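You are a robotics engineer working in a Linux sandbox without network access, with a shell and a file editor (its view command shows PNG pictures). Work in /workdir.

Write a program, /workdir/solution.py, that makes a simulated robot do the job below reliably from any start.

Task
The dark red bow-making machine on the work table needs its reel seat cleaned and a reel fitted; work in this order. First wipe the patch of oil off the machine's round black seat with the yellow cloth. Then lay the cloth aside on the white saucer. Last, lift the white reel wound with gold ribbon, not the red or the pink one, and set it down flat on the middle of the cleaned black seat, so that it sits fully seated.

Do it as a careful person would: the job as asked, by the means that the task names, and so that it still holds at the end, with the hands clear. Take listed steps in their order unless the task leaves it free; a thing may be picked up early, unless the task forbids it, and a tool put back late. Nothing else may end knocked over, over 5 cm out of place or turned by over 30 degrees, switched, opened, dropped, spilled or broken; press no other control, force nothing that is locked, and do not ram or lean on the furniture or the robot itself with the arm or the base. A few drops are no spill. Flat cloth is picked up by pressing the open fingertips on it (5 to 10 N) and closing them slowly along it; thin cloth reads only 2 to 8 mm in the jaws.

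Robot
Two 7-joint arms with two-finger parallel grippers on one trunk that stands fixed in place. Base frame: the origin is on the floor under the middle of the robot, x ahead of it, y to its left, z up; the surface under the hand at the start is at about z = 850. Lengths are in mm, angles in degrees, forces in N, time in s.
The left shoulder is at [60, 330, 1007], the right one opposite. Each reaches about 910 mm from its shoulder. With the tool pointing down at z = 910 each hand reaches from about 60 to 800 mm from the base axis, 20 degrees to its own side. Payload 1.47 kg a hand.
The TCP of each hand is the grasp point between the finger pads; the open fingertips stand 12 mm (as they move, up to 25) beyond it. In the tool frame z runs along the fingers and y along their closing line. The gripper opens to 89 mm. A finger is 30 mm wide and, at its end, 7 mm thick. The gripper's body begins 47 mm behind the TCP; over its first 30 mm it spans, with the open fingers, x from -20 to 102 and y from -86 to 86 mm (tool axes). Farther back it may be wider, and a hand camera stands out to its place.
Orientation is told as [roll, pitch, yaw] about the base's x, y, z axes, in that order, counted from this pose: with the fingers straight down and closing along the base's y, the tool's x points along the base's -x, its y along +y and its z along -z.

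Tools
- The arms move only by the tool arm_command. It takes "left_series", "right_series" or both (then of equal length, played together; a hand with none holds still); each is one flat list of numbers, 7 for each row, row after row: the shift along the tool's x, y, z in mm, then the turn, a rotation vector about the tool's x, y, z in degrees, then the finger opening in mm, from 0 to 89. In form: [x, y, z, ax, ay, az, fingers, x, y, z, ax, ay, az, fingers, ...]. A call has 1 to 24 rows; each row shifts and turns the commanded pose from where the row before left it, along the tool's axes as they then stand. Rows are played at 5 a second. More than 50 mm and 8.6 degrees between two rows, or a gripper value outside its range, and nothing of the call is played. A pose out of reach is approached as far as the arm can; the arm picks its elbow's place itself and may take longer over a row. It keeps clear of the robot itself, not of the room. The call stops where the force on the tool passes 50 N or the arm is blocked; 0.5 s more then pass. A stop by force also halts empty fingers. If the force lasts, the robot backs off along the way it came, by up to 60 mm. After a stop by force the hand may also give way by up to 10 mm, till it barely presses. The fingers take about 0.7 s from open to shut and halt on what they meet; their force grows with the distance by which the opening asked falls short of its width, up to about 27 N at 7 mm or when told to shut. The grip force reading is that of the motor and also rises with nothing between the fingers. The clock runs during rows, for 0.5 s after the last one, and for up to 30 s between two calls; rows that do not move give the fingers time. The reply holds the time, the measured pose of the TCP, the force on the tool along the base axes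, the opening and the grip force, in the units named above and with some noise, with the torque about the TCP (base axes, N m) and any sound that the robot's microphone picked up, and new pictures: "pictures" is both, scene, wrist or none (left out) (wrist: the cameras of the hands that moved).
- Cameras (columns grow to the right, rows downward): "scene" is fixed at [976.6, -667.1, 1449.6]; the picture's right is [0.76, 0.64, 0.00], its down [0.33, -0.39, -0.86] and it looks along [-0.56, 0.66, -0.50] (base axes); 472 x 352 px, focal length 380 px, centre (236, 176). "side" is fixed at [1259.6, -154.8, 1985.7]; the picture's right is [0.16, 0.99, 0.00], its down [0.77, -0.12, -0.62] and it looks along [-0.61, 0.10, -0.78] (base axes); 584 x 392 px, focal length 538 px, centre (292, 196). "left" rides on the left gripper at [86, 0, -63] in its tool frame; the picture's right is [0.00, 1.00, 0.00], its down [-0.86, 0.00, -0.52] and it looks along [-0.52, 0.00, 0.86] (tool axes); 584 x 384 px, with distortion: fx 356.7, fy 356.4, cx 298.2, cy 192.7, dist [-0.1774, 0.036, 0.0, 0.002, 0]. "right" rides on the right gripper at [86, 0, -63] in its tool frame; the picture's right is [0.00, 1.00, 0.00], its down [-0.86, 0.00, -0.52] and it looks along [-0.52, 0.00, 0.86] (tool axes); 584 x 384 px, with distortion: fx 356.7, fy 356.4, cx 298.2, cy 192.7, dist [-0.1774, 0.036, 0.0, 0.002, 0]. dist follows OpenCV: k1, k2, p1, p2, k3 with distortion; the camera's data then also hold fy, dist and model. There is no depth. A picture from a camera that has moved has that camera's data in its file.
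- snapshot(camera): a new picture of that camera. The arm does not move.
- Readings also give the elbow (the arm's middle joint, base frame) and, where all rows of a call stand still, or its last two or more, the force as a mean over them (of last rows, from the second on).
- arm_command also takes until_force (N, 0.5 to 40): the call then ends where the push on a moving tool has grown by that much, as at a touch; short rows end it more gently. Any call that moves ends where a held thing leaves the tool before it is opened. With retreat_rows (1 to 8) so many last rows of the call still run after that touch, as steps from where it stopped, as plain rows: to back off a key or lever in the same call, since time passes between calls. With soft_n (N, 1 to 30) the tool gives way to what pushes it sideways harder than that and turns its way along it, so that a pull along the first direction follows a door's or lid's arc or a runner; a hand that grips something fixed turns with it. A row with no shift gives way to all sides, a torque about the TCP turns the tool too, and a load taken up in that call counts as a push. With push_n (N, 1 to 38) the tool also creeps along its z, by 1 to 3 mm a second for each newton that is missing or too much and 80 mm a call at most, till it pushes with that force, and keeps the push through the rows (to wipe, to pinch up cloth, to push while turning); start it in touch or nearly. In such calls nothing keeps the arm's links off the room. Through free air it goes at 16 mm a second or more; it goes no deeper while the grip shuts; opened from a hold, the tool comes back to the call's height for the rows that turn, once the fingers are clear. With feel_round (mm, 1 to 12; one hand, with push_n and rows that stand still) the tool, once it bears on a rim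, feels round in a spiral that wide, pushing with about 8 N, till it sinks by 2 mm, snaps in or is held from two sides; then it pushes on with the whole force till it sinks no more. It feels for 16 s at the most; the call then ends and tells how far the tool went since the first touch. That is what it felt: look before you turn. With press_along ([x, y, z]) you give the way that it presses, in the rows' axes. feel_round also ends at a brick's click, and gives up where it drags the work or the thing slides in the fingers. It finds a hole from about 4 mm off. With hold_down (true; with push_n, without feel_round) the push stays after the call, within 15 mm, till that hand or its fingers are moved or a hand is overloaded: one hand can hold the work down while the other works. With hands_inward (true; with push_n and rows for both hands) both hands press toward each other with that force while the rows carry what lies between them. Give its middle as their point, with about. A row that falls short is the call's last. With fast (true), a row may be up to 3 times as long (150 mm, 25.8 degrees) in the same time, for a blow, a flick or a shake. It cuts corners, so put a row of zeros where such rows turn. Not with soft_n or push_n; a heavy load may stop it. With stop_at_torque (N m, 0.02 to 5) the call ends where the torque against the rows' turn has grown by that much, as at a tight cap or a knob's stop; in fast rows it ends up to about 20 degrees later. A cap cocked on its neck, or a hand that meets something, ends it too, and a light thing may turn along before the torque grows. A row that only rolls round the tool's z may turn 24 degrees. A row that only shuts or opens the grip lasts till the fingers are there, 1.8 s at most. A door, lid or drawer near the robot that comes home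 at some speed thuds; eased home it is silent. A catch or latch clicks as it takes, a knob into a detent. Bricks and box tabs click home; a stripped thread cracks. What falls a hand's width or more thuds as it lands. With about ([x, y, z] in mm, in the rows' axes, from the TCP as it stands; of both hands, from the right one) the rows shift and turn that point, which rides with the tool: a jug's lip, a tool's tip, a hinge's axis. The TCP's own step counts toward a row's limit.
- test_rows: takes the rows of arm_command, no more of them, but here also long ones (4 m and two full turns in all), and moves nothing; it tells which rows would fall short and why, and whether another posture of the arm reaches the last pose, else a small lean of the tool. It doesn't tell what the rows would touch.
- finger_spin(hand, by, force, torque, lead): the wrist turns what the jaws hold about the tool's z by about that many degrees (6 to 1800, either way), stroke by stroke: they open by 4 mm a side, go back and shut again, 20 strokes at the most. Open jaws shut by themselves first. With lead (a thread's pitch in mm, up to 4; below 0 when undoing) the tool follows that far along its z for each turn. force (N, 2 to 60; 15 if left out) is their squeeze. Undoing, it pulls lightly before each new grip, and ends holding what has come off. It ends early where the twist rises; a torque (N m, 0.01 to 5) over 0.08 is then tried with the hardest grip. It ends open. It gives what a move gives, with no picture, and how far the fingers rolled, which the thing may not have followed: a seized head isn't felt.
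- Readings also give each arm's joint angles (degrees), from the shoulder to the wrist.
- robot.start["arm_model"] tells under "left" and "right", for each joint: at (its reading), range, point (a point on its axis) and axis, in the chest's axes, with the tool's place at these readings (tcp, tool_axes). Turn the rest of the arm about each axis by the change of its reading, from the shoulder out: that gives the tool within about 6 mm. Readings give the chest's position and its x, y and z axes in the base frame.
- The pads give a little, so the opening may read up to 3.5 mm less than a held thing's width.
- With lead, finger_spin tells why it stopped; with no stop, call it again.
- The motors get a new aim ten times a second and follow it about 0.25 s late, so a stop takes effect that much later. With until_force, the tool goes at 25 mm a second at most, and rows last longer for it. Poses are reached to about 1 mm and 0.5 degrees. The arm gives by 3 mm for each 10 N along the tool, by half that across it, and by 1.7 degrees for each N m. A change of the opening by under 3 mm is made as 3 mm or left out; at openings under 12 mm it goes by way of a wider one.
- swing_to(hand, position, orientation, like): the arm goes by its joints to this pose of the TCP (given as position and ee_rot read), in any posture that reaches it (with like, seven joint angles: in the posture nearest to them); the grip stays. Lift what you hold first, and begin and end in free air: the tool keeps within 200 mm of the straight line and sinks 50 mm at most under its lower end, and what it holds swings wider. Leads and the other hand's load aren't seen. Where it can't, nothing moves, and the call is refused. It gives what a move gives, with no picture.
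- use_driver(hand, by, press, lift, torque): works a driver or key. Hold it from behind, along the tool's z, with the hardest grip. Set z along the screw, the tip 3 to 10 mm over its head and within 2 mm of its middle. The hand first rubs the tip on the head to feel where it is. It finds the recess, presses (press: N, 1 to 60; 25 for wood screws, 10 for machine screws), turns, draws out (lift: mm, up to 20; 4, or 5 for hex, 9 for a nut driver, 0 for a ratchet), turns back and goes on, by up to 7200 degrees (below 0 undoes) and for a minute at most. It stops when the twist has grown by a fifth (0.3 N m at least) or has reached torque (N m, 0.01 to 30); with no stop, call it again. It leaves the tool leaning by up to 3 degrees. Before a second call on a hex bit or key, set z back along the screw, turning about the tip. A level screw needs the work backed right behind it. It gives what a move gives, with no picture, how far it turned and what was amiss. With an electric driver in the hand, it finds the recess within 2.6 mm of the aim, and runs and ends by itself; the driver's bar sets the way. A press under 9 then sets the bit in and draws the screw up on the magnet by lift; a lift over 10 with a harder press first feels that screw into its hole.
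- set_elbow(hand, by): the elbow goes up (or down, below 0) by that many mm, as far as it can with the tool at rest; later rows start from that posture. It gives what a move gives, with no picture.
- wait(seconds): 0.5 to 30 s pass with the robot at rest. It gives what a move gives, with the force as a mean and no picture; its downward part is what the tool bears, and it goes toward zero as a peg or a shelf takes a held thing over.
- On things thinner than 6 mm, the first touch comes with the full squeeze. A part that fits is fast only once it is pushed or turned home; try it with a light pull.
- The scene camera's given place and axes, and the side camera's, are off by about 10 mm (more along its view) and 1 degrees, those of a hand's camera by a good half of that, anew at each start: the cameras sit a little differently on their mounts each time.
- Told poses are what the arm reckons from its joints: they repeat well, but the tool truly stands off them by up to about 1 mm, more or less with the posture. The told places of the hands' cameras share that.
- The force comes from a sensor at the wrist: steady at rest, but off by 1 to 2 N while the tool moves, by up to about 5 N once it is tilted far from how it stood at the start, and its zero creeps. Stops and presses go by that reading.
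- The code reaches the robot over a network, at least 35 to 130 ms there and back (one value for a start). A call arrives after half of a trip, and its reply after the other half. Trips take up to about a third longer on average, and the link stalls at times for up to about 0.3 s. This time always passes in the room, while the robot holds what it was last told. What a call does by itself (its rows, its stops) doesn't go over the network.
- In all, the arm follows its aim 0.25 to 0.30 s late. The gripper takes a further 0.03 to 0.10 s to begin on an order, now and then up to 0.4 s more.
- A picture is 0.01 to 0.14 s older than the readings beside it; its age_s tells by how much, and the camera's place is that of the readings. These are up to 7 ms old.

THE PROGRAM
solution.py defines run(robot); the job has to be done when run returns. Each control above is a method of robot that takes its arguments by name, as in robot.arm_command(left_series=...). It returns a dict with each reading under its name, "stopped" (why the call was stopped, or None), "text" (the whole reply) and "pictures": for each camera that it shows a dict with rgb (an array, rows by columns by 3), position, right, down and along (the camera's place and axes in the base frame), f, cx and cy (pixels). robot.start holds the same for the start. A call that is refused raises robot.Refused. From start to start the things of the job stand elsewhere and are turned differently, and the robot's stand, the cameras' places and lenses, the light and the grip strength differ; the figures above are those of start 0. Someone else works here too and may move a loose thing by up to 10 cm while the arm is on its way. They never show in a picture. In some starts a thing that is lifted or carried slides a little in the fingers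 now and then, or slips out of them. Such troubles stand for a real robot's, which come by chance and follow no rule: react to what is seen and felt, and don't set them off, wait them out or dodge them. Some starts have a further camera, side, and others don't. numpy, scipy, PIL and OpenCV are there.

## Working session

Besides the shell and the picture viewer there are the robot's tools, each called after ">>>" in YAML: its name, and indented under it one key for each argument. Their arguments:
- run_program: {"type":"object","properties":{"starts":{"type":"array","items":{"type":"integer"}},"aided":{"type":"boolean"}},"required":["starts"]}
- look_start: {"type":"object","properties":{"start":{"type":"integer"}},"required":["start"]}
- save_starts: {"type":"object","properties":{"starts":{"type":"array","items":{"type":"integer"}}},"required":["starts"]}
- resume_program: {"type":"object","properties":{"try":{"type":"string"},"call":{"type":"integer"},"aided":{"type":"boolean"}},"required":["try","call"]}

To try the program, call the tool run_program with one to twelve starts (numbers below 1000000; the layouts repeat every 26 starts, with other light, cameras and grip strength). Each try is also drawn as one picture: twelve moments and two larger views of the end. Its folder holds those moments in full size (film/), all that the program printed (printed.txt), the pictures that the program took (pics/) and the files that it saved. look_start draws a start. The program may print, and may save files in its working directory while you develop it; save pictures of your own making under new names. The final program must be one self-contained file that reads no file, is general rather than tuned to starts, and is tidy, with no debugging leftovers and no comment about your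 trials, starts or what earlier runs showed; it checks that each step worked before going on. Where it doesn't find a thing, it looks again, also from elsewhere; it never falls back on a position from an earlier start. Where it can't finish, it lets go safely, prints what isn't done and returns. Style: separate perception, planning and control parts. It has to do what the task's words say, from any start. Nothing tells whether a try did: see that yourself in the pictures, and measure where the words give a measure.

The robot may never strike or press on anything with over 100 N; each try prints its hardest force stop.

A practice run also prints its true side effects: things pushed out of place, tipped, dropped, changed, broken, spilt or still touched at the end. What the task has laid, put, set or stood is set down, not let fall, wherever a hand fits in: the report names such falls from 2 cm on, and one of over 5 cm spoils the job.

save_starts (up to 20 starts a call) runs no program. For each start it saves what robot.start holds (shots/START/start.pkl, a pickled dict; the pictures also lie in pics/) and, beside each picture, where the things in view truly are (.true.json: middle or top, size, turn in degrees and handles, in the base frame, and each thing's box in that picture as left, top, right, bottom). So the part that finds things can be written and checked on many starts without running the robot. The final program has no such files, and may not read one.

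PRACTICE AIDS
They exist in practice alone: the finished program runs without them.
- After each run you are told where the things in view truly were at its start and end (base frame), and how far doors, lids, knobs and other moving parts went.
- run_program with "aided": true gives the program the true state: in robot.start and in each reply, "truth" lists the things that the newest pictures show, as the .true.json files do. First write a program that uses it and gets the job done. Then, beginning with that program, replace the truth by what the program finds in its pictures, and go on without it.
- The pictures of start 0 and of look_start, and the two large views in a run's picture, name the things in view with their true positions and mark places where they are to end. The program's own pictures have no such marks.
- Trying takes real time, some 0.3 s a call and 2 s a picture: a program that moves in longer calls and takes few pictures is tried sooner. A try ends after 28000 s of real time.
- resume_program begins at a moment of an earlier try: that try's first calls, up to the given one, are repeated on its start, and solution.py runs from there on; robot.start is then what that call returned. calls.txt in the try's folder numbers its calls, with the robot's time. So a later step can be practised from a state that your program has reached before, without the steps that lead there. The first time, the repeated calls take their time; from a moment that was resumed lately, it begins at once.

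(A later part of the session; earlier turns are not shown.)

```bash
cd /workdir; mkdir -p dev; cat > dev/tab.py <<'E'
import pickle, json, numpy as np, glob
for i in range(40):
    s=pickle.load(open(f'shots/{i}/start.pkl','rb'))
    th={}
    for f in glob.glob(f'shots/{i}/pics/*.true.json'):
        for t in json.load(open(f))['things']: th[t['name']]=t
    c=th.get('polishing cloth'); sa=th.get('saucer'); r=th.get('ribbon reel'); se=th.get('bow maker reel seat')
    cc=np.array(c['corners']); e=cc[1]-cc[0]; e2=cc[2]-cc[1]
    print(i,'cloth',c['centre'],round(np.degrees(np.arctan2(e[1],e[0]))),round(np.linalg.norm(e)),round(np.linalg.norm(e2)),'sau',sa['centre'],sa['size'],'reel',r['centre'],r['size'],'seat',se['top'],se['size'],se['yaw'],list(s['pictures']), [n for n in th if n not in ('polishing cloth','saucer','ribbon reel','bow maker reel seat','bow maker crank','tissue paper')])
for i in range(40):
    s=pickle.load(open(f'shots/{i}/start.pkl','rb'))
    print(i,s['left_position'],s['left_ee_rot'],s['right_position'],s['right_ee_rot'],s['chest position'],s['pictures']['scene']['position'],s['pictures']['scene']['rgb'].shape,s['pictures']['left']['rgb'].shape,s['pictures']['left']['f'],s['pictures']['left'].get('dist'))
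E
python3 dev/tab.py
```

```text
0 cloth [443.0, -362.0, 851.0] 93 177 177 sau [519.0, -17.0, 860.0] [150.0, 148.0, 20.0] reel [780.0, 205.0, 886.0] [68.0, 68.0, 28.0] seat [460.0, 155.0, 870.0] [80.0, 80.0] 90.0 ['scene', 'right', 'left', 'side'] ['packing island bows drawer']
1 cloth [443.0, -312.0, 851.0] 93 177 177 sau [583.0, 48.0, 860.0] [150.0, 148.0, 20.0] reel [780.0, 255.0, 886.0] [68.0, 68.0, 28.0] seat [460.0, 205.0, 870.0] [80.0, 80.0] 90.0 ['scene', 'right', 'left', 'side'] ['foam pad', 'packing island bows drawer']
2 cloth [443.0, -362.0, 851.0] 93 177 177 sau [521.0, -1.0, 860.0] [150.0, 148.0, 20.0] reel [780.0, 205.0, 886.0] [68.0, 68.0, 28.0] seat [460.0, 155.0, 870.0] [80.0, 80.0] 90.0 ['scene', 'right', 'left', 'side'] ['packing island bows drawer']
3 cloth [443.0, -312.0, 851.0] 93 177 177 sau [530.0, 47.0, 860.0] [150.0, 148.0, 20.0] reel [780.0, 255.0, 886.0] [68.0, 68.0, 28.0] seat [460.0, 205.0, 870.0] [80.0, 80.0] 90.0 ['scene', 'right', 'left', 'side'] ['foam pad', 'packing island bows drawer']
4 cloth [443.0, -312.0, 851.0] 93 177 177 sau [599.0, -95.0, 860.0] [150.0, 148.0, 20.0] reel [789.0, 250.0, 886.0] [68.0, 68.0, 28.0] seat [460.0, 205.0, 870.0] [80.0, 80.0] 90.0 ['scene', 'right', 'left', 'side'] ['foam pad', 'packing island bows drawer']
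5 cloth [543.0, -412.0, 851.0] 93 177 177 sau [685.0, -100.0, 860.0] [150.0, 148.0, 20.0] reel [880.0, 155.0, 886.0] [68.0, 68.0, 28.0] seat [560.0, 105.0, 870.0] [80.0, 80.0] 90.0 ['scene', 'right', 'left', 'side'] []
6 cloth [443.0, -312.0, 851.0] 93 177 177 sau [429.0, 35.0, 860.0] [150.0, 148.0, 20.0] reel [780.0, 255.0, 886.0] [68.0, 68.0, 28.0] seat [460.0, 205.0, 870.0] [80.0, 80.0] 90.0 ['scene', 'right', 'left', 'side'] ['foam pad']
7 cloth [443.0, -312.0, 851.0] 93 177 177 sau [566.0, 47.0, 860.0] [150.0, 148.0, 20.0] reel [780.0, 255.0, 886.0] [68.0, 68.0, 28.0] seat [460.0, 205.0, 870.0] [80.0, 80.0] 90.0 ['scene', 'right', 'left', 'side'] ['foam pad']
8 cloth [443.0, -412.0, 851.0] 93 177 177 sau [465.0, -52.0, 860.0] [150.0, 148.0, 20.0] reel [780.0, 155.0, 886.0] [68.0, 68.0, 28.0] seat [460.0, 105.0, 870.0] [80.0, 80.0] 90.0 ['scene', 'right', 'left', 'side'] ['packing island bows drawer', 'foam pad']
9 cloth [443.0, -312.0, 851.0] 93 177 177 sau [546.0, 32.0, 860.0] [150.0, 148.0, 20.0] reel [780.0, 255.0, 886.0] [68.0, 68.0, 28.0] seat [460.0, 205.0, 870.0] [80.0, 80.0] 90.0 ['scene', 'right', 'left', 'side'] ['foam pad']
10 cloth [443.0, -312.0, 851.0] 93 177 177 sau [584.0, -83.0, 860.0] [150.0, 148.0, 20.0] reel [780.0, 255.0, 886.0] [68.0, 68.0, 28.0] seat [460.0, 205.0, 870.0] [80.0, 80.0] 90.0 ['scene', 'right', 'left', 'side'] ['foam pad']
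11 cloth [443.0, -312.0, 851.0] 93 177 177 sau [589.0, 48.0, 860.0] [150.0, 148.0, 20.0] reel [780.0, 255.0, 886.0] [68.0, 68.0, 28.0] seat [460.0, 205.0, 870.0] [80.0, 80.0] 90.0 ['scene', 'right', 'left', 'side'] ['foam pad', 'packing island bows drawer', 'display bangle', 'packing island cords drawer']
12 cloth [443.0, -362.0, 851.0] 93 177 177 sau [647.0, 102.0, 860.0] [150.0, 148.0, 20.0] reel [780.0, 205.0, 886.0] [68.0, 68.0, 28.0] seat [460.0, 155.0, 870.0] [80.0, 80.0] 90.0 ['scene', 'right', 'left', 'side'] ['packing island bows drawer', 'foam pad', 'ribbon winder reel table', 'ribbon winder crank']
13 cloth [443.0, -312.0, 851.0] 93 177 177 sau [596.0, -33.0, 860.0] [150.0, 148.0, 20.0] reel [780.0, 255.0, 886.0] [68.0, 68.0, 28.0] seat [460.0, 205.0, 870.0] [80.0, 80.0] 90.0 ['scene', 'right', 'left', 'side'] ['foam pad', 'packing island bows drawer', 'display ring', 'packing island cords drawer', 'display bangle']
14 cloth [443.0, -312.0, 851.0] 93 177 177 sau [453.0, 38.0, 860.0] [150.0, 148.0, 20.0] reel [780.0, 255.0, 886.0] [68.0, 68.0, 28.0] seat [460.0, 205.0, 870.0] [80.0, 80.0] 90.0 ['scene', 'right', 'left', 'side'] ['packing island bows drawer', 'foam pad']
15 cloth [443.0, -312.0, 851.0] 93 177 177 sau [600.0, -38.0, 860.0] [150.0, 148.0, 20.0] reel [780.0, 255.0, 886.0] [68.0, 68.0, 28.0] seat [460.0, 205.0, 870.0] [80.0, 80.0] 90.0 ['scene', 'right', 'left', 'side'] ['foam pad']
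16 cloth [443.0, -412.0, 851.0] 93 177 177 sau [498.0, -51.0, 860.0] [150.0, 148.0, 20.0] reel [780.0, 155.0, 886.0] [68.0, 68.0, 28.0] seat [460.0, 105.0, 870.0] [80.0, 80.0] 90.0 ['scene', 'right', 'left', 'side'] ['packing island bows drawer', 'ribbon winder crank', 'ribbon winder reel table']
17 cloth [443.0, -412.0, 851.0] 93 177 177 sau [513.0, -66.0, 860.0] [150.0, 148.0, 20.0] reel [771.0, 157.0, 886.0] [68.0, 68.0, 28.0] seat [460.0, 105.0, 870.0] [80.0, 80.0] 90.0 ['scene', 'right', 'left', 'side'] ['packing island bows drawer']
18 cloth [443.0, -362.0, 851.0] 93 177 177 sau [590.0, 13.0, 860.0] [150.0, 148.0, 20.0] reel [780.0, 205.0, 886.0] [68.0, 68.0, 28.0] seat [460.0, 155.0, 870.0] [80.0, 80.0] 90.0 ['scene', 'right', 'left', 'side'] ['packing island bows drawer']
19 cloth [443.0, -312.0, 851.0] 93 177 177 sau [610.0, -112.0, 860.0] [150.0, 148.0, 20.0] reel [780.0, 255.0, 886.0] [68.0, 68.0, 28.0] seat [460.0, 205.0, 870.0] [80.0, 80.0] 90.0 ['scene', 'right', 'left', 'side'] ['foam pad']
20 cloth [443.0, -312.0, 851.0] 93 177 177 sau [614.0, 64.0, 860.0] [150.0, 148.0, 20.0] reel [780.0, 255.0, 886.0] [68.0, 68.0, 28.0] seat [460.0, 205.0, 870.0] [80.0, 80.0] 90.0 ['scene', 'right', 'left', 'side'] ['packing island bows drawer', 'foam pad', 'ribbon winder reel table']
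21 cloth [443.0, -412.0, 851.0] 93 177 177 sau [591.0, -100.0, 860.0] [150.0, 148.0, 20.0] reel [780.0, 155.0, 886.0] [68.0, 68.0, 28.0] seat [460.0, 105.0, 870.0] [80.0, 80.0] 90.0 ['scene', 'right', 'left', 'side'] ['foam pad', 'gift box', 'gift box lid', 'packing island bows drawer']
22 cloth [443.0, -312.0, 851.0] 93 177 177 sau [593.0, -4.0, 860.0] [150.0, 148.0, 20.0] reel [780.0, 255.0, 886.0] [68.0, 68.0, 28.0] seat [460.0, 205.0, 870.0] [80.0, 80.0] 90.0 ['scene', 'right', 'left', 'side'] ['foam pad']
23 cloth [443.0, -312.0, 851.0] 93 177 177 sau [599.0, -16.0, 860.0] [150.0, 148.0, 20.0] reel [780.0, 255.0, 886.0] [68.0, 68.0, 28.0] seat [460.0, 205.0, 870.0] [80.0, 80.0] 90.0 ['scene', 'right', 'left', 'side'] ['packing island bows drawer', 'foam pad', 'ribbon winder reel table']
24 cloth [443.0, -312.0, 851.0] 93 177 177 sau [535.0, 46.0, 860.0] [150.0, 148.0, 20.0] reel [780.0, 255.0, 886.0] [68.0, 68.0, 28.0] seat [460.0, 205.0, 870.0] [80.0, 80.0] 90.0 ['scene', 'right', 'left', 'side'] ['packing island bows drawer', 'foam pad']
25 cloth [443.0, -312.0, 851.0] 93 177 177 sau [527.0, 24.0, 860.0] [150.0, 148.0, 20.0] reel [780.0, 255.0, 886.0] [68.0, 68.0, 28.0] seat [460.0, 205.0, 870.0] [80.0, 80.0] 90.0 ['scene', 'right', 'left', 'side'] ['packing island bows drawer', 'foam pad', 'ribbon winder reel table']
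26 cloth [443.0, -362.0, 851.0] 93 177 177 sau [519.0, -17.0, 860.0] [150.0, 148.0, 20.0] reel [780.0, 205.0, 886.0] [68.0, 68.0, 28.0] seat [460.0, 155.0, 870.0] [80.0, 80.0] 90.0 ['scene', 'right', 'left', 'side'] []
27 cloth [443.0, -312.0, 851.0] 93 177 177 sau [583.0, 48.0, 860.0] [150.0, 148.0, 20.0] reel [780.0, 255.0, 886.0] [68.0, 68.0, 28.0] seat [460.0, 205.0, 870.0] [80.0, 80.0] 90.0 ['scene', 'right', 'left', 'side'] []
28 cloth [443.0, -362.0, 851.0] 93 177 177 sau [521.0, -1.0, 860.0] [150.0, 148.0, 20.0] reel [780.0, 205.0, 886.0] [68.0, 68.0, 28.0] seat [460.0, 155.0, 870.0] [80.0, 80.0] 90.0 ['scene', 'right', 'left', 'side'] []
29 cloth [443.0, -312.0, 851.0] 93 177 177 sau [530.0, 47.0, 860.0] [150.0, 148.0, 20.0] reel [780.0, 255.0, 886.0] [68.0, 68.0, 28.0] seat [460.0, 205.0, 870.0] [80.0, 80.0] 90.0 ['scene', 'right', 'left', 'side'] ['foam pad']
30 cloth [443.0, -312.0, 851.0] 93 177 177 sau [599.0, -95.0, 860.0] [150.0, 148.0, 20.0] reel [789.0, 250.0, 886.0] [68.0, 68.0, 28.0] seat [460.0, 205.0, 870.0] [80.0, 80.0] 90.0 ['scene', 'right', 'left', 'side'] ['packing island bows drawer', 'foam pad']
31 cloth [543.0, -412.0, 851.0] 93 177 177 sau [685.0, -100.0, 860.0] [150.0, 148.0, 20.0] reel [880.0, 155.0, 886.0] [68.0, 68.0, 28.0] seat [560.0, 105.0, 870.0] [80.0, 80.0] 90.0 ['scene', 'right', 'left', 'side'] ['packing island bows drawer']
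32 cloth [443.0, -312.0, 851.0] 93 177 177 sau [429.0, 35.0, 860.0] [150.0, 148.0, 20.0] reel [780.0, 255.0, 886.0] [68.0, 68.0, 28.0] seat [460.0, 205.0, 870.0] [80.0, 80.0] 90.0 ['scene', 'right', 'left', 'side'] ['packing island bows drawer', 'foam pad', 'packing island cords drawer']
33 cloth [443.0, -312.0, 851.0] 93 177 177 sau [566.0, 47.0, 860.0] [150.0, 148.0, 20.0] reel [780.0, 255.0, 886.0] [68.0, 68.0, 28.0] seat [460.0, 205.0, 870.0] [80.0, 80.0] 90.0 ['scene', 'right', 'left', 'side'] ['packing island bows drawer', 'foam pad']
34 cloth [443.0, -412.0, 851.0] 93 177 177 sau [465.0, -52.0, 860.0] [150.0, 148.0, 20.0] reel [780.0, 155.0, 886.0] [68.0, 68.0, 28.0] seat [460.0, 105.0, 870.0] [80.0, 80.0] 90.0 ['scene', 'right', 'left', 'side'] ['packing island bows drawer']
35 cloth [443.0, -312.0, 851.0] 93 177 177 sau [546.0, 32.0, 860.0] [150.0, 148.0, 20.0] reel [780.0, 255.0, 886.0] [68.0, 68.0, 28.0] seat [460.0, 205.0, 870.0] [80.0, 80.0] 90.0 ['scene', 'right', 'left', 'side'] ['packing island bows drawer', 'foam pad']
36 cloth [443.0, -312.0, 851.0] 93 177 177 sau [584.0, -83.0, 860.0] [150.0, 148.0, 20.0] reel [780.0, 255.0, 886.0] [68.0, 68.0, 28.0] seat [460.0, 205.0, 870.0] [80.0, 80.0] 90.0 ['scene', 'right', 'left', 'side'] ['foam pad', 'display ring']
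37 cloth [443.0, -312.0, 851.0] 93 177 177 sau [589.0, 48.0, 860.0] [150.0, 148.0, 20.0] reel [780.0, 255.0, 886.0] [68.0, 68.0, 28.0] seat [460.0, 205.0, 870.0] [80.0, 80.0] 90.0 ['scene', 'right', 'left', 'side'] ['foam pad', 'packing island bows drawer', 'display ring', 'display bangle', 'packing island cords drawer']
38 cloth [443.0, -362.0, 851.0] 93 177 177 sau [647.0, 102.0, 860.0] [150.0, 148.0, 20.0] reel [780.0, 205.0, 886.0] [68.0, 68.0, 28.0] seat [460.0, 155.0, 870.0] [80.0, 80.0] 90.0 ['scene', 'right', 'left', 'side'] ['packing island bows drawer', 'foam pad', 'ribbon winder reel table', 'ribbon winder crank']
39 cloth [443.0, -312.0, 851.0] 93 177 177 sau [596.0, -33.0, 860.0] [150.0, 148.0, 20.0] reel [780.0, 255.0, 886.0] [68.0, 68.0, 28.0] seat [460.0, 205.0, 870.0] [80.0, 80.0] 90.0 ['scene', 'right', 'left', 'side'] ['packing island bows drawer', 'foam pad', 'display ring', 'ribbon winder reel table', 'packing island cords drawer', 'display bangle']
0 [356.9, 161.4, 1140.9] [0.1, 0.0, -0.1] [366.9, -138.2, 1173.8] [0.0, -0.1, -0.1] [-0.2, 0.1, 1007.1] [ 976.6 -667.1 1449.6] (352, 472, 3) (384, 584, 3) 356.7 [-0.1774  0.036   0.      0.002   0.    ]
1 [346.2, 183.6, 1146.1] [0.0, 0.1, 0.0] [383.4, -81.0, 1084.6] [0.0, 0.0, 0.0] [-0.1, -0.0, 1007.1] [ 960.6 -540.9 1579.8] (352, 472, 3) (384, 584, 3) 356.7 [-0.1774  0.036   0.      0.002   0.    ]
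2 [337.0, 199.7, 1118.5] [0.2, 0.1, -0.1] [374.1, -115.6, 1167.6] [0.0, 0.0, 0.0] [-0.0, -0.1, 1007.2] [1064.9 -245.8 1673.5] (352, 472, 3) (384, 584, 3) 356.7 [-0.1774  0.036   0.      0.002   0.    ]
3 [340.5, 193.4, 1153.3] [0.0, 0.0, -0.1] [373.0, -120.1, 1172.4] [-0.1, 0.0, 0.0] [-0.1, -0.0, 1006.9] [1073.5 -375.9 1603.9] (352, 472, 3) (384, 584, 3) 356.7 [-0.1774  0.036   0.      0.002   0.    ]
4 [355.2, 164.9, 1149.4] [0.2, 0.1, 0.0] [366.7, -136.9, 1175.7] [0.0, 0.2, 0.0] [-0.1, 0.0, 1007.0] [1046.6 -507.8 1528.2] (352, 472, 3) (384, 584, 3) 356.7 [-0.1774  0.036   0.      0.002   0.    ]
5 [372.7, 120.7, 1146.2] [0.0, -0.1, 0.0] [365.3, -140.1, 1118.0] [0.0, 0.0, 0.0] [0.1, -0.0, 1006.9] [ 883.1 -812.8 1973.6] (352, 472, 3) (384, 584, 3) 356.7 [-0.1774  0.036   0.      0.002   0.    ]
6 [325.9, 216.8, 1184.7] [0.0, 0.0, 0.0] [376.6, -106.0, 1179.6] [0.0, 0.1, 0.0] [-0.1, -0.1, 1007.1] [ 741.1 -519.8 1710.7] (352, 472, 3) (384, 584, 3) 356.7 [-0.1774  0.036   0.      0.002   0.    ]
7 [339.7, 195.2, 1179.4] [0.0, 0.1, 0.0] [385.9, -65.6, 1145.9] [0.0, 0.0, 0.0] [-0.0, -0.1, 1007.0] [1119.9 -197.1 1635.4] (352, 472, 3) (384, 584, 3) 356.7 [-0.1774  0.036   0.      0.002   0.    ]
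8 [375.4, 111.5, 1109.9] [0.0, 0.0, 0.0] [360.9, -151.5, 1103.0] [0.0, 0.0, 0.0] [0.0, 0.1, 1006.8] [1011.6 -825.7 1863.7] (352, 472, 3) (384, 584, 3) 356.7 [-0.1774  0.036   0.      0.002   0.    ]
9 [335.1, 202.9, 1165.3] [0.0, 0.0, 0.0] [374.1, -116.9, 1181.4] [0.1, 0.0, -0.1] [-0.1, -0.1, 1007.0] [ 882.9 -412.7 1722.9] (352, 472, 3) (384, 584, 3) 356.7 [-0.1774  0.036   0.      0.002   0.    ]
10 [335.0, 202.1, 1170.7] [0.0, 0.0, 0.0] [380.7, -91.4, 1144.2] [0.0, 0.0, 0.0] [0.0, 0.0, 1006.8] [1136.4  -12.9 1635.8] (352, 472, 3) (384, 584, 3) 356.7 [-0.1774  0.036   0.      0.002   0.    ]
11 [382.8, 259.9, 1138.7] [-0.1, -0.1, -0.3] [371.1, -125.7, 1097.3] [0.1, -0.1, 0.1] [-0.1, 0.0, 1007.0] [1108.8  156.8 1642.7] (352, 472, 3) (384, 584, 3) 356.7 [-0.1774  0.036   0.      0.002   0.    ]
12 [415.1, 207.3, 1101.4] [0.0, 0.0, 0.1] [368.4, -133.0, 1133.3] [0.0, 0.0, 0.0] [0.1, 0.0, 1006.9] [1037.  -200.3 1712.4] (352, 472, 3) (384, 584, 3) 356.7 [-0.1774  0.036   0.      0.002   0.    ]
13 [356.0, 163.7, 1123.9] [0.1, 0.1, 0.0] [376.5, -108.8, 1082.2] [-0.1, -0.1, 0.0] [-0.0, -0.2, 1007.0] [ 982.1 -323.7 1700.7] (352, 472, 3) (384, 584, 3) 356.7 [-0.1774  0.036   0.      0.002   0.    ]
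14 [376.7, 269.0, 1105.7] [0.0, -0.1, 0.0] [385.2, -70.8, 1129.4] [0.0, 0.0, 0.0] [0.1, 0.0, 1007.2] [1017.5 -113.2 1739.2] (352, 472, 3) (384, 584, 3) 356.7 [-0.1774  0.036   0.      0.002   0.    ]
15 [319.9, 226.2, 1177.6] [0.0, 0.1, 0.0] [374.6, -112.5, 1160.7] [0.0, 0.0, 0.0] [0.1, -0.0, 1007.1] [ 933.1 -552.1 1582.4] (352, 472, 3) (384, 584, 3) 356.7 [-0.1774  0.036   0.      0.002   0.    ]
16 [416.9, 201.4, 1092.4] [0.1, 0.0, 0.0] [361.4, -150.5, 1145.0] [0.0, 0.0, 0.0] [0.3, 0.0, 1007.0] [1123.8  158.6 1566.7] (352, 472, 3) (384, 584, 3) 356.7 [-0.1774  0.036   0.      0.002   0.    ]
17 [363.2, 145.8, 1086.2] [0.0, 0.0, 0.0] [341.6, -190.8, 1185.0] [-0.1, 0.0, 0.0] [-0.1, -0.1, 1007.1] [1309.2 -244.6 1916.1] (352, 472, 3) (384, 584, 3) 356.7 [-0.1774  0.036   0.      0.002   0.    ]
18 [415.6, 204.2, 1142.8] [-0.1, -0.1, 0.0] [371.9, -122.6, 1171.1] [-0.1, 0.0, 0.1] [0.0, -0.2, 1006.9] [1235.8  -50.4 1506.9] (352, 472, 3) (384, 584, 3) 356.7 [-0.1774  0.036   0.      0.002   0.    ]
19 [345.8, 183.9, 1158.3] [0.0, 0.0, 0.0] [381.1, -88.9, 1155.5] [0.0, 0.0, 0.0] [0.0, 0.1, 1006.9] [1220.8  191.6 1486.6] (352, 472, 3) (384, 584, 3) 356.7 [-0.1774  0.036   0.      0.002   0.    ]
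20 [408.8, 216.4, 1080.3] [0.0, -0.1, -0.1] [378.4, -100.7, 1136.6] [0.0, 0.0, 0.0] [-0.1, -0.0, 1007.1] [1061.9   99.6 1699. ] (352, 472, 3) (384, 584, 3) 356.7 [-0.1774  0.036   0.      0.002   0.    ]
21 [358.1, 157.6, 1152.6] [0.0, 0.0, -0.1] [421.7, -190.9, 1086.3] [0.0, -0.1, 0.0] [-0.0, 0.0, 1007.0] [ 968.6 -709.6 1432.8] (352, 472, 3) (384, 584, 3) 356.7 [-0.1774  0.036   0.      0.002   0.    ]
22 [319.9, 225.9, 1177.4] [-0.1, 0.0, 0.0] [384.5, -74.7, 1158.7] [0.0, -0.1, 0.0] [0.1, -0.1, 1007.0] [1170.1 -150.2 1589. ] (352, 472, 3) (384, 584, 3) 356.7 [-0.1774  0.036   0.      0.002   0.    ]
23 [398.8, 235.0, 1102.1] [0.0, 0.0, 0.0] [381.4, -87.5, 1137.7] [0.0, 0.0, 0.0] [-0.1, 0.1, 1007.0] [1201.1 -211.  1530.7] (352, 472, 3) (384, 584, 3) 356.7 [-0.1774  0.036   0.      0.002   0.    ]
24 [343.3, 188.3, 1105.6] [0.0, 0.0, -0.1] [382.1, -81.9, 1170.9] [-0.1, 0.1, 0.0] [0.1, 0.0, 1007.0] [1120.7 -283.1 1604. ] (352, 472, 3) (384, 584, 3) 356.7 [-0.1774  0.036   0.      0.002   0.    ]
25 [391.0, 247.9, 1094.2] [-0.1, 0.0, 0.0] [374.4, -115.3, 1129.4] [0.0, 0.0, -0.1] [0.1, 0.1, 1007.0] [1474.  -212.7 1763. ] (352, 472, 3) (384, 584, 3) 356.7 [-0.1774  0.036   0.      0.002   0.    ]
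26 [349.6, 176.9, 1169.7] [0.1, -0.1, -0.1] [369.0, -131.4, 1183.3] [0.0, 0.0, -0.1] [0.1, 0.1, 1007.0] [1216.6 -215.7 2010.6] (352, 472, 3) (384, 584, 3) 356.7 [-0.1774  0.036   0.      0.002   0.    ]
27 [338.7, 195.8, 1167.7] [-0.1, -0.1, -0.1] [386.7, -61.2, 1170.8] [-0.1, 0.1, 0.0] [-0.2, 0.2, 1006.9] [1224.9  155.1 1502.9] (352, 472, 3) (384, 584, 3) 356.7 [-0.1774  0.036   0.      0.002   0.    ]
28 [349.4, 176.9, 1179.6] [0.0, 0.0, 0.0] [378.0, -103.0, 1174.3] [0.0, 0.0, 0.0] [-0.1, 0.1, 1007.0] [ 965.7 -290.7 1734.8] (352, 472, 3) (384, 584, 3) 356.7 [-0.1774  0.036   0.      0.002   0.    ]
29 [324.8, 219.1, 1172.9] [-0.1, 0.0, -0.1] [373.3, -120.5, 1129.3] [0.0, -0.1, -0.1] [0.1, 0.1, 1006.9] [1183.1  -39.  1590.7] (352, 472, 3) (384, 584, 3) 356.7 [-0.1774  0.036   0.      0.002   0.    ]
30 [385.4, 256.4, 1097.5] [0.0, 0.0, 0.0] [369.4, -130.0, 1145.5] [0.0, 0.0, 0.0] [0.0, 0.1, 1007.0] [1252.6   65.  1494.9] (352, 472, 3) (384, 584, 3) 356.7 [-0.1774  0.036   0.      0.002   0.    ]
31 [353.0, 169.7, 1120.4] [0.0, 0.0, 0.0] [363.6, -143.9, 1187.6] [0.1, 0.0, 0.0] [-0.1, 0.0, 1007.0] [1175.5 -198.2 1664.6] (352, 472, 3) (384, 584, 3) 356.7 [-0.1774  0.036   0.      0.002   0.    ]
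32 [382.1, 260.8, 1080.4] [0.0, 0.0, 0.0] [380.0, -94.6, 1086.8] [0.0, 0.1, -0.1] [-0.2, 0.0, 1007.1] [1301.5 -137.3 1947.8] (352, 472, 3) (384, 584, 3) 356.7 [-0.1774  0.036   0.      0.002   0.    ]
33 [376.6, 269.6, 1120.8] [-0.1, 0.0, 0.1] [385.9, -65.5, 1159.3] [0.0, 0.0, 0.0] [0.0, 0.1, 1006.8] [1127.8   43.  1647.2] (352, 472, 3) (384, 584, 3) 356.7 [-0.1774  0.036   0.      0.002   0.    ]
34 [371.3, 123.8, 1128.2] [0.0, 0.0, -0.1] [356.6, -161.3, 1145.2] [0.0, 0.0, 0.0] [0.0, -0.0, 1006.8] [1095.4 -110.2 1653.2] (352, 472, 3) (384, 584, 3) 356.7 [-0.1774  0.036   0.      0.002   0.    ]
35 [386.8, 254.5, 1132.0] [0.0, -0.1, 0.0] [382.9, -84.3, 1149.4] [0.0, 0.0, -0.1] [0.1, -0.0, 1007.1] [1106.9   97.9 1658.5] (352, 472, 3) (384, 584, 3) 356.7 [-0.1774  0.036   0.      0.002   0.    ]
36 [333.6, 205.7, 1169.3] [0.0, 0.0, 0.1] [371.8, -123.5, 1116.2] [0.0, 0.0, 0.0] [0.3, -0.1, 1006.9] [ 670.9  549.4 1673.9] (352, 472, 3) (384, 584, 3) 356.7 [-0.1774  0.036   0.      0.002   0.    ]
37 [338.6, 196.7, 1130.8] [0.0, 0.0, 0.0] [370.0, -126.7, 1097.6] [0.0, 0.0, 0.0] [-0.1, -0.2, 1006.9] [1232.5  129.1 1500.5] (352, 472, 3) (384, 584, 3) 356.7 [-0.1774  0.036   0.      0.002   0.    ]
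38 [400.9, 231.6, 1102.9] [0.0, 0.0, 0.0] [376.3, -109.2, 1104.1] [-0.1, 0.0, 0.0] [0.1, -0.1, 1006.9] [1091.4  -95.9 1679. ] (352, 472, 3) (384, 584, 3) 356.7 [-0.1774  0.036   0.      0.002   0.    ]
39 [418.8, 197.0, 1084.5] [0.0, 0.0, 0.0] [372.0, -123.4, 1080.4] [0.0, 0.0, 0.0] [0.2, -0.1, 1006.9] [1162.6 -160.8 1593.4] (352, 472, 3) (384, 584, 3) 356.7 [-0.1774  0.036   0.      0.002   0.    ]
```

```bash
cd /workdir; cat > dev/mont.py <<'E'
import pickle, numpy as np, cv2, sys
cam=sys.argv[1]; ids=[int(a) for a in sys.argv[3:]]
ims=[]
for i in ids:
    s=pickle.load(open(f'shots/{i}/start.pkl','rb'))
    im=s['pictures'][cam]['rgb'][:,:,::-1].copy()
    cv2.putText(im,str(i),(5,20),0,0.7,(0,255,0),2)
    ims.append(im)
while len(ims)%3: ims.append(ims[0]*0)
cv2.imwrite(sys.argv[2],np.vstack([np.hstack(ims[k:k+3]) for k in range(0,len(ims),3)]))
E
mkdir -p v; python3 dev/mont.py side v/side_a.png 0 1 2 3 4 5 6 7 8; python3 dev/mont.py scene v/scene_a.png 0 1 2 3 4 5 6 7 8 9 10 11;  python3 dev/mont.py left v/left_a.png 0 1 2 3 4 5 6 7 8
```

```text
(no output)
```

View /workdir/v/side_a.png

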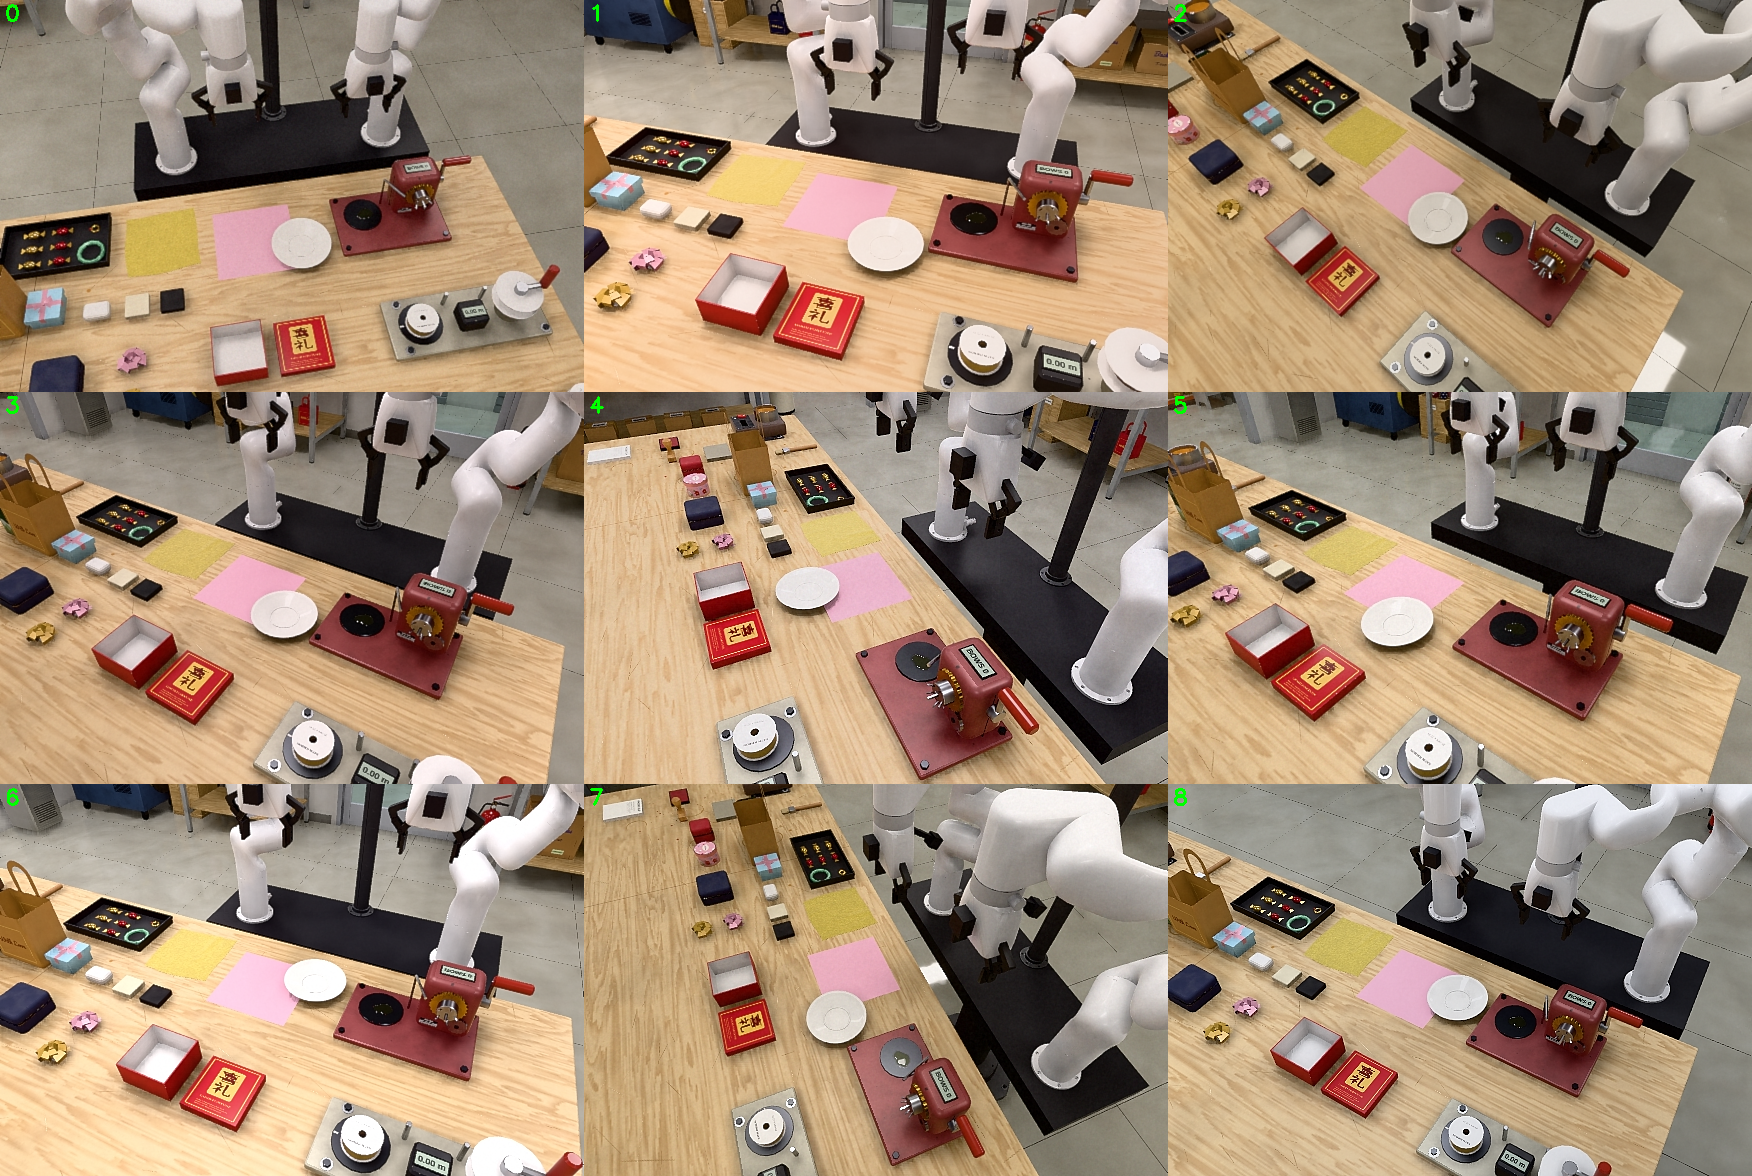

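View /workdir/v/scene_a.png

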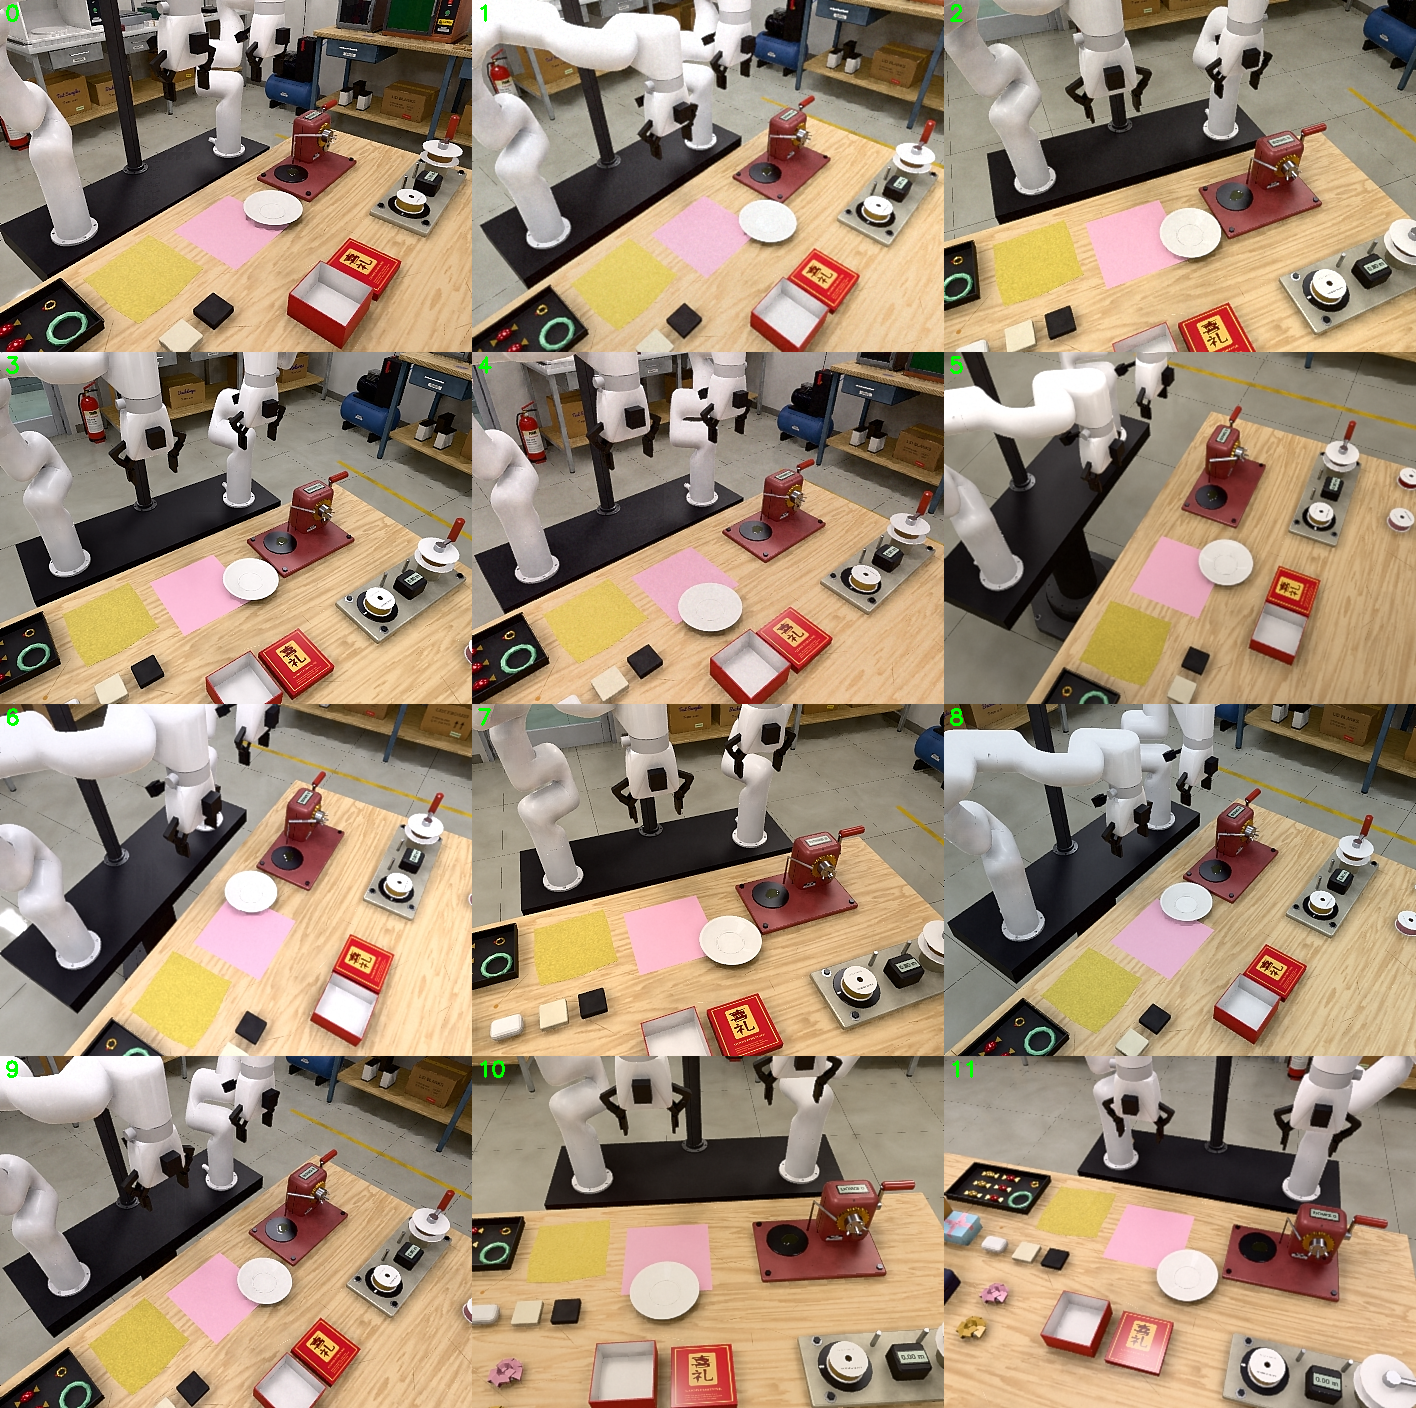

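View /workdir/v/left_a.png

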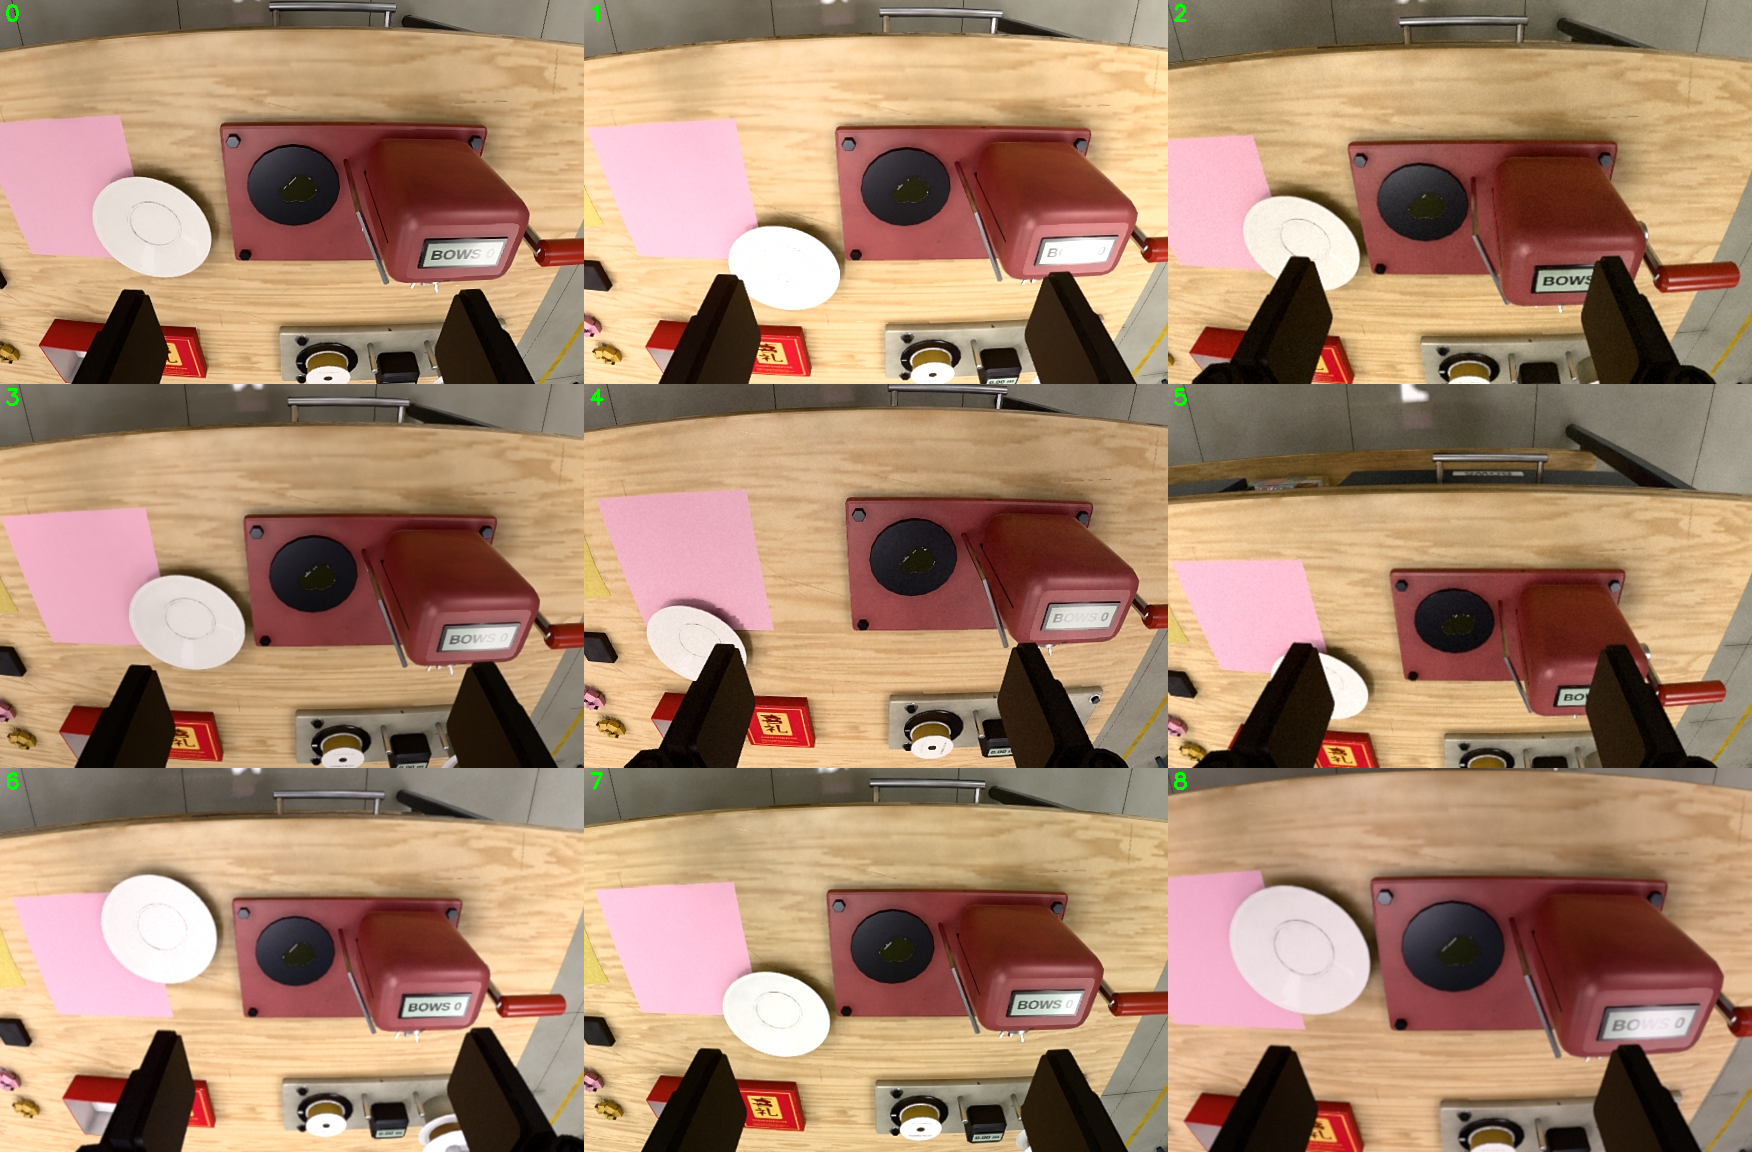

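```bash
cd /workdir; cat > dev/geo.py <<'E'
import numpy as np, cv2, pickle
def load(i): return pickle.load(open(f'/workdir/shots/{i}/start.pkl','rb'))
def proj(p,P):
    P=np.atleast_2d(np.asarray(P,float))-np.asarray(p['position'])
    x=P@np.asarray(p['right']);y=P@np.asarray(p['down']);z=P@np.asarray(p['along'])
    x=x/z;y=y/z
    d=p.get('dist')
    if d is not None:
        k1,k2,p1,p2,k3=d; r2=x*x+y*y; g=1+k1*r2+k2*r2*r2+k3*r2**3
        x,y=x*g+2*p1*x*y+p2*(r2+2*x*x), y*g+p1*(r2+2*y*y)+2*p2*x*y
    return np.stack([p['cx']+p['f']*x,p['cy']+p.get('fy',p['f'])*y],1)
def ray(p,uv):
    uv=np.atleast_2d(np.asarray(uv,float))
    K=np.array([[p['f'],0,p['cx']],[0,p.get('fy',p['f']),p['cy']],[0,0,1.]])
    d=np.asarray(p.get('dist',np.zeros(5)),float)
    n=cv2.undistortPointsIter(uv.reshape(-1,1,2),K,d,None,None,(3,50,1e-8)).reshape(-1,2)
    r=n[:,:1]*np.asarray(p['right'])+n[:,1:]*np.asarray(p['down'])+np.asarray(p['along'])
    return r/np.linalg.norm(r,axis=1,keepdims=True)
def onz(p,uv,z):
    r=ray(p,uv); o=np.asarray(p['position']); t=(z-o[2])/r[:,2]
    return o+r*t[:,None]
def tri(obs):
    A=np.zeros((3,3));b=np.zeros(3)
    for p,uv in obs:
        r=ray(p,uv)[0];M=np.eye(3)-np.outer(r,r);A+=M;b+=M@np.asarray(p['position'])
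    return np.linalg.solve(A,b)
E
cat > dev/zoom.py <<'E'
import sys; sys.path.insert(0,'dev')
from geo import *
import json
out=[]
for i,cam in [(1,'side'),(4,'side'),(6,'side'),(1,'scene'),(8,'left'),(10,'scene')]:
    s=load(i);p=s['pictures'][cam]
    t={t['name']:t for t in json.load(open(f'shots/{i}/pics/000_{cam}.true.json'))['things']}
    c=np.array(t['bow maker reel seat']['top'])+[0,60,50]
    u,v=proj(p,c)[0]; w=90 if cam!='left' else 170
    if cam=='scene': w=65
    M=np.array([[300/w,0,300-u*300/w],[0,300/w,300-v*300/w]])
    out.append(cv2.warpAffine(p['rgb'][:,:,::-1],M,(600,600),flags=cv2.INTER_CUBIC))
cv2.imwrite('v/zoom.png',np.vstack([np.hstack(out[:3]),np.hstack(out[3:])]))
E
python3 dev/zoom.py
```

```text
(no output)
```

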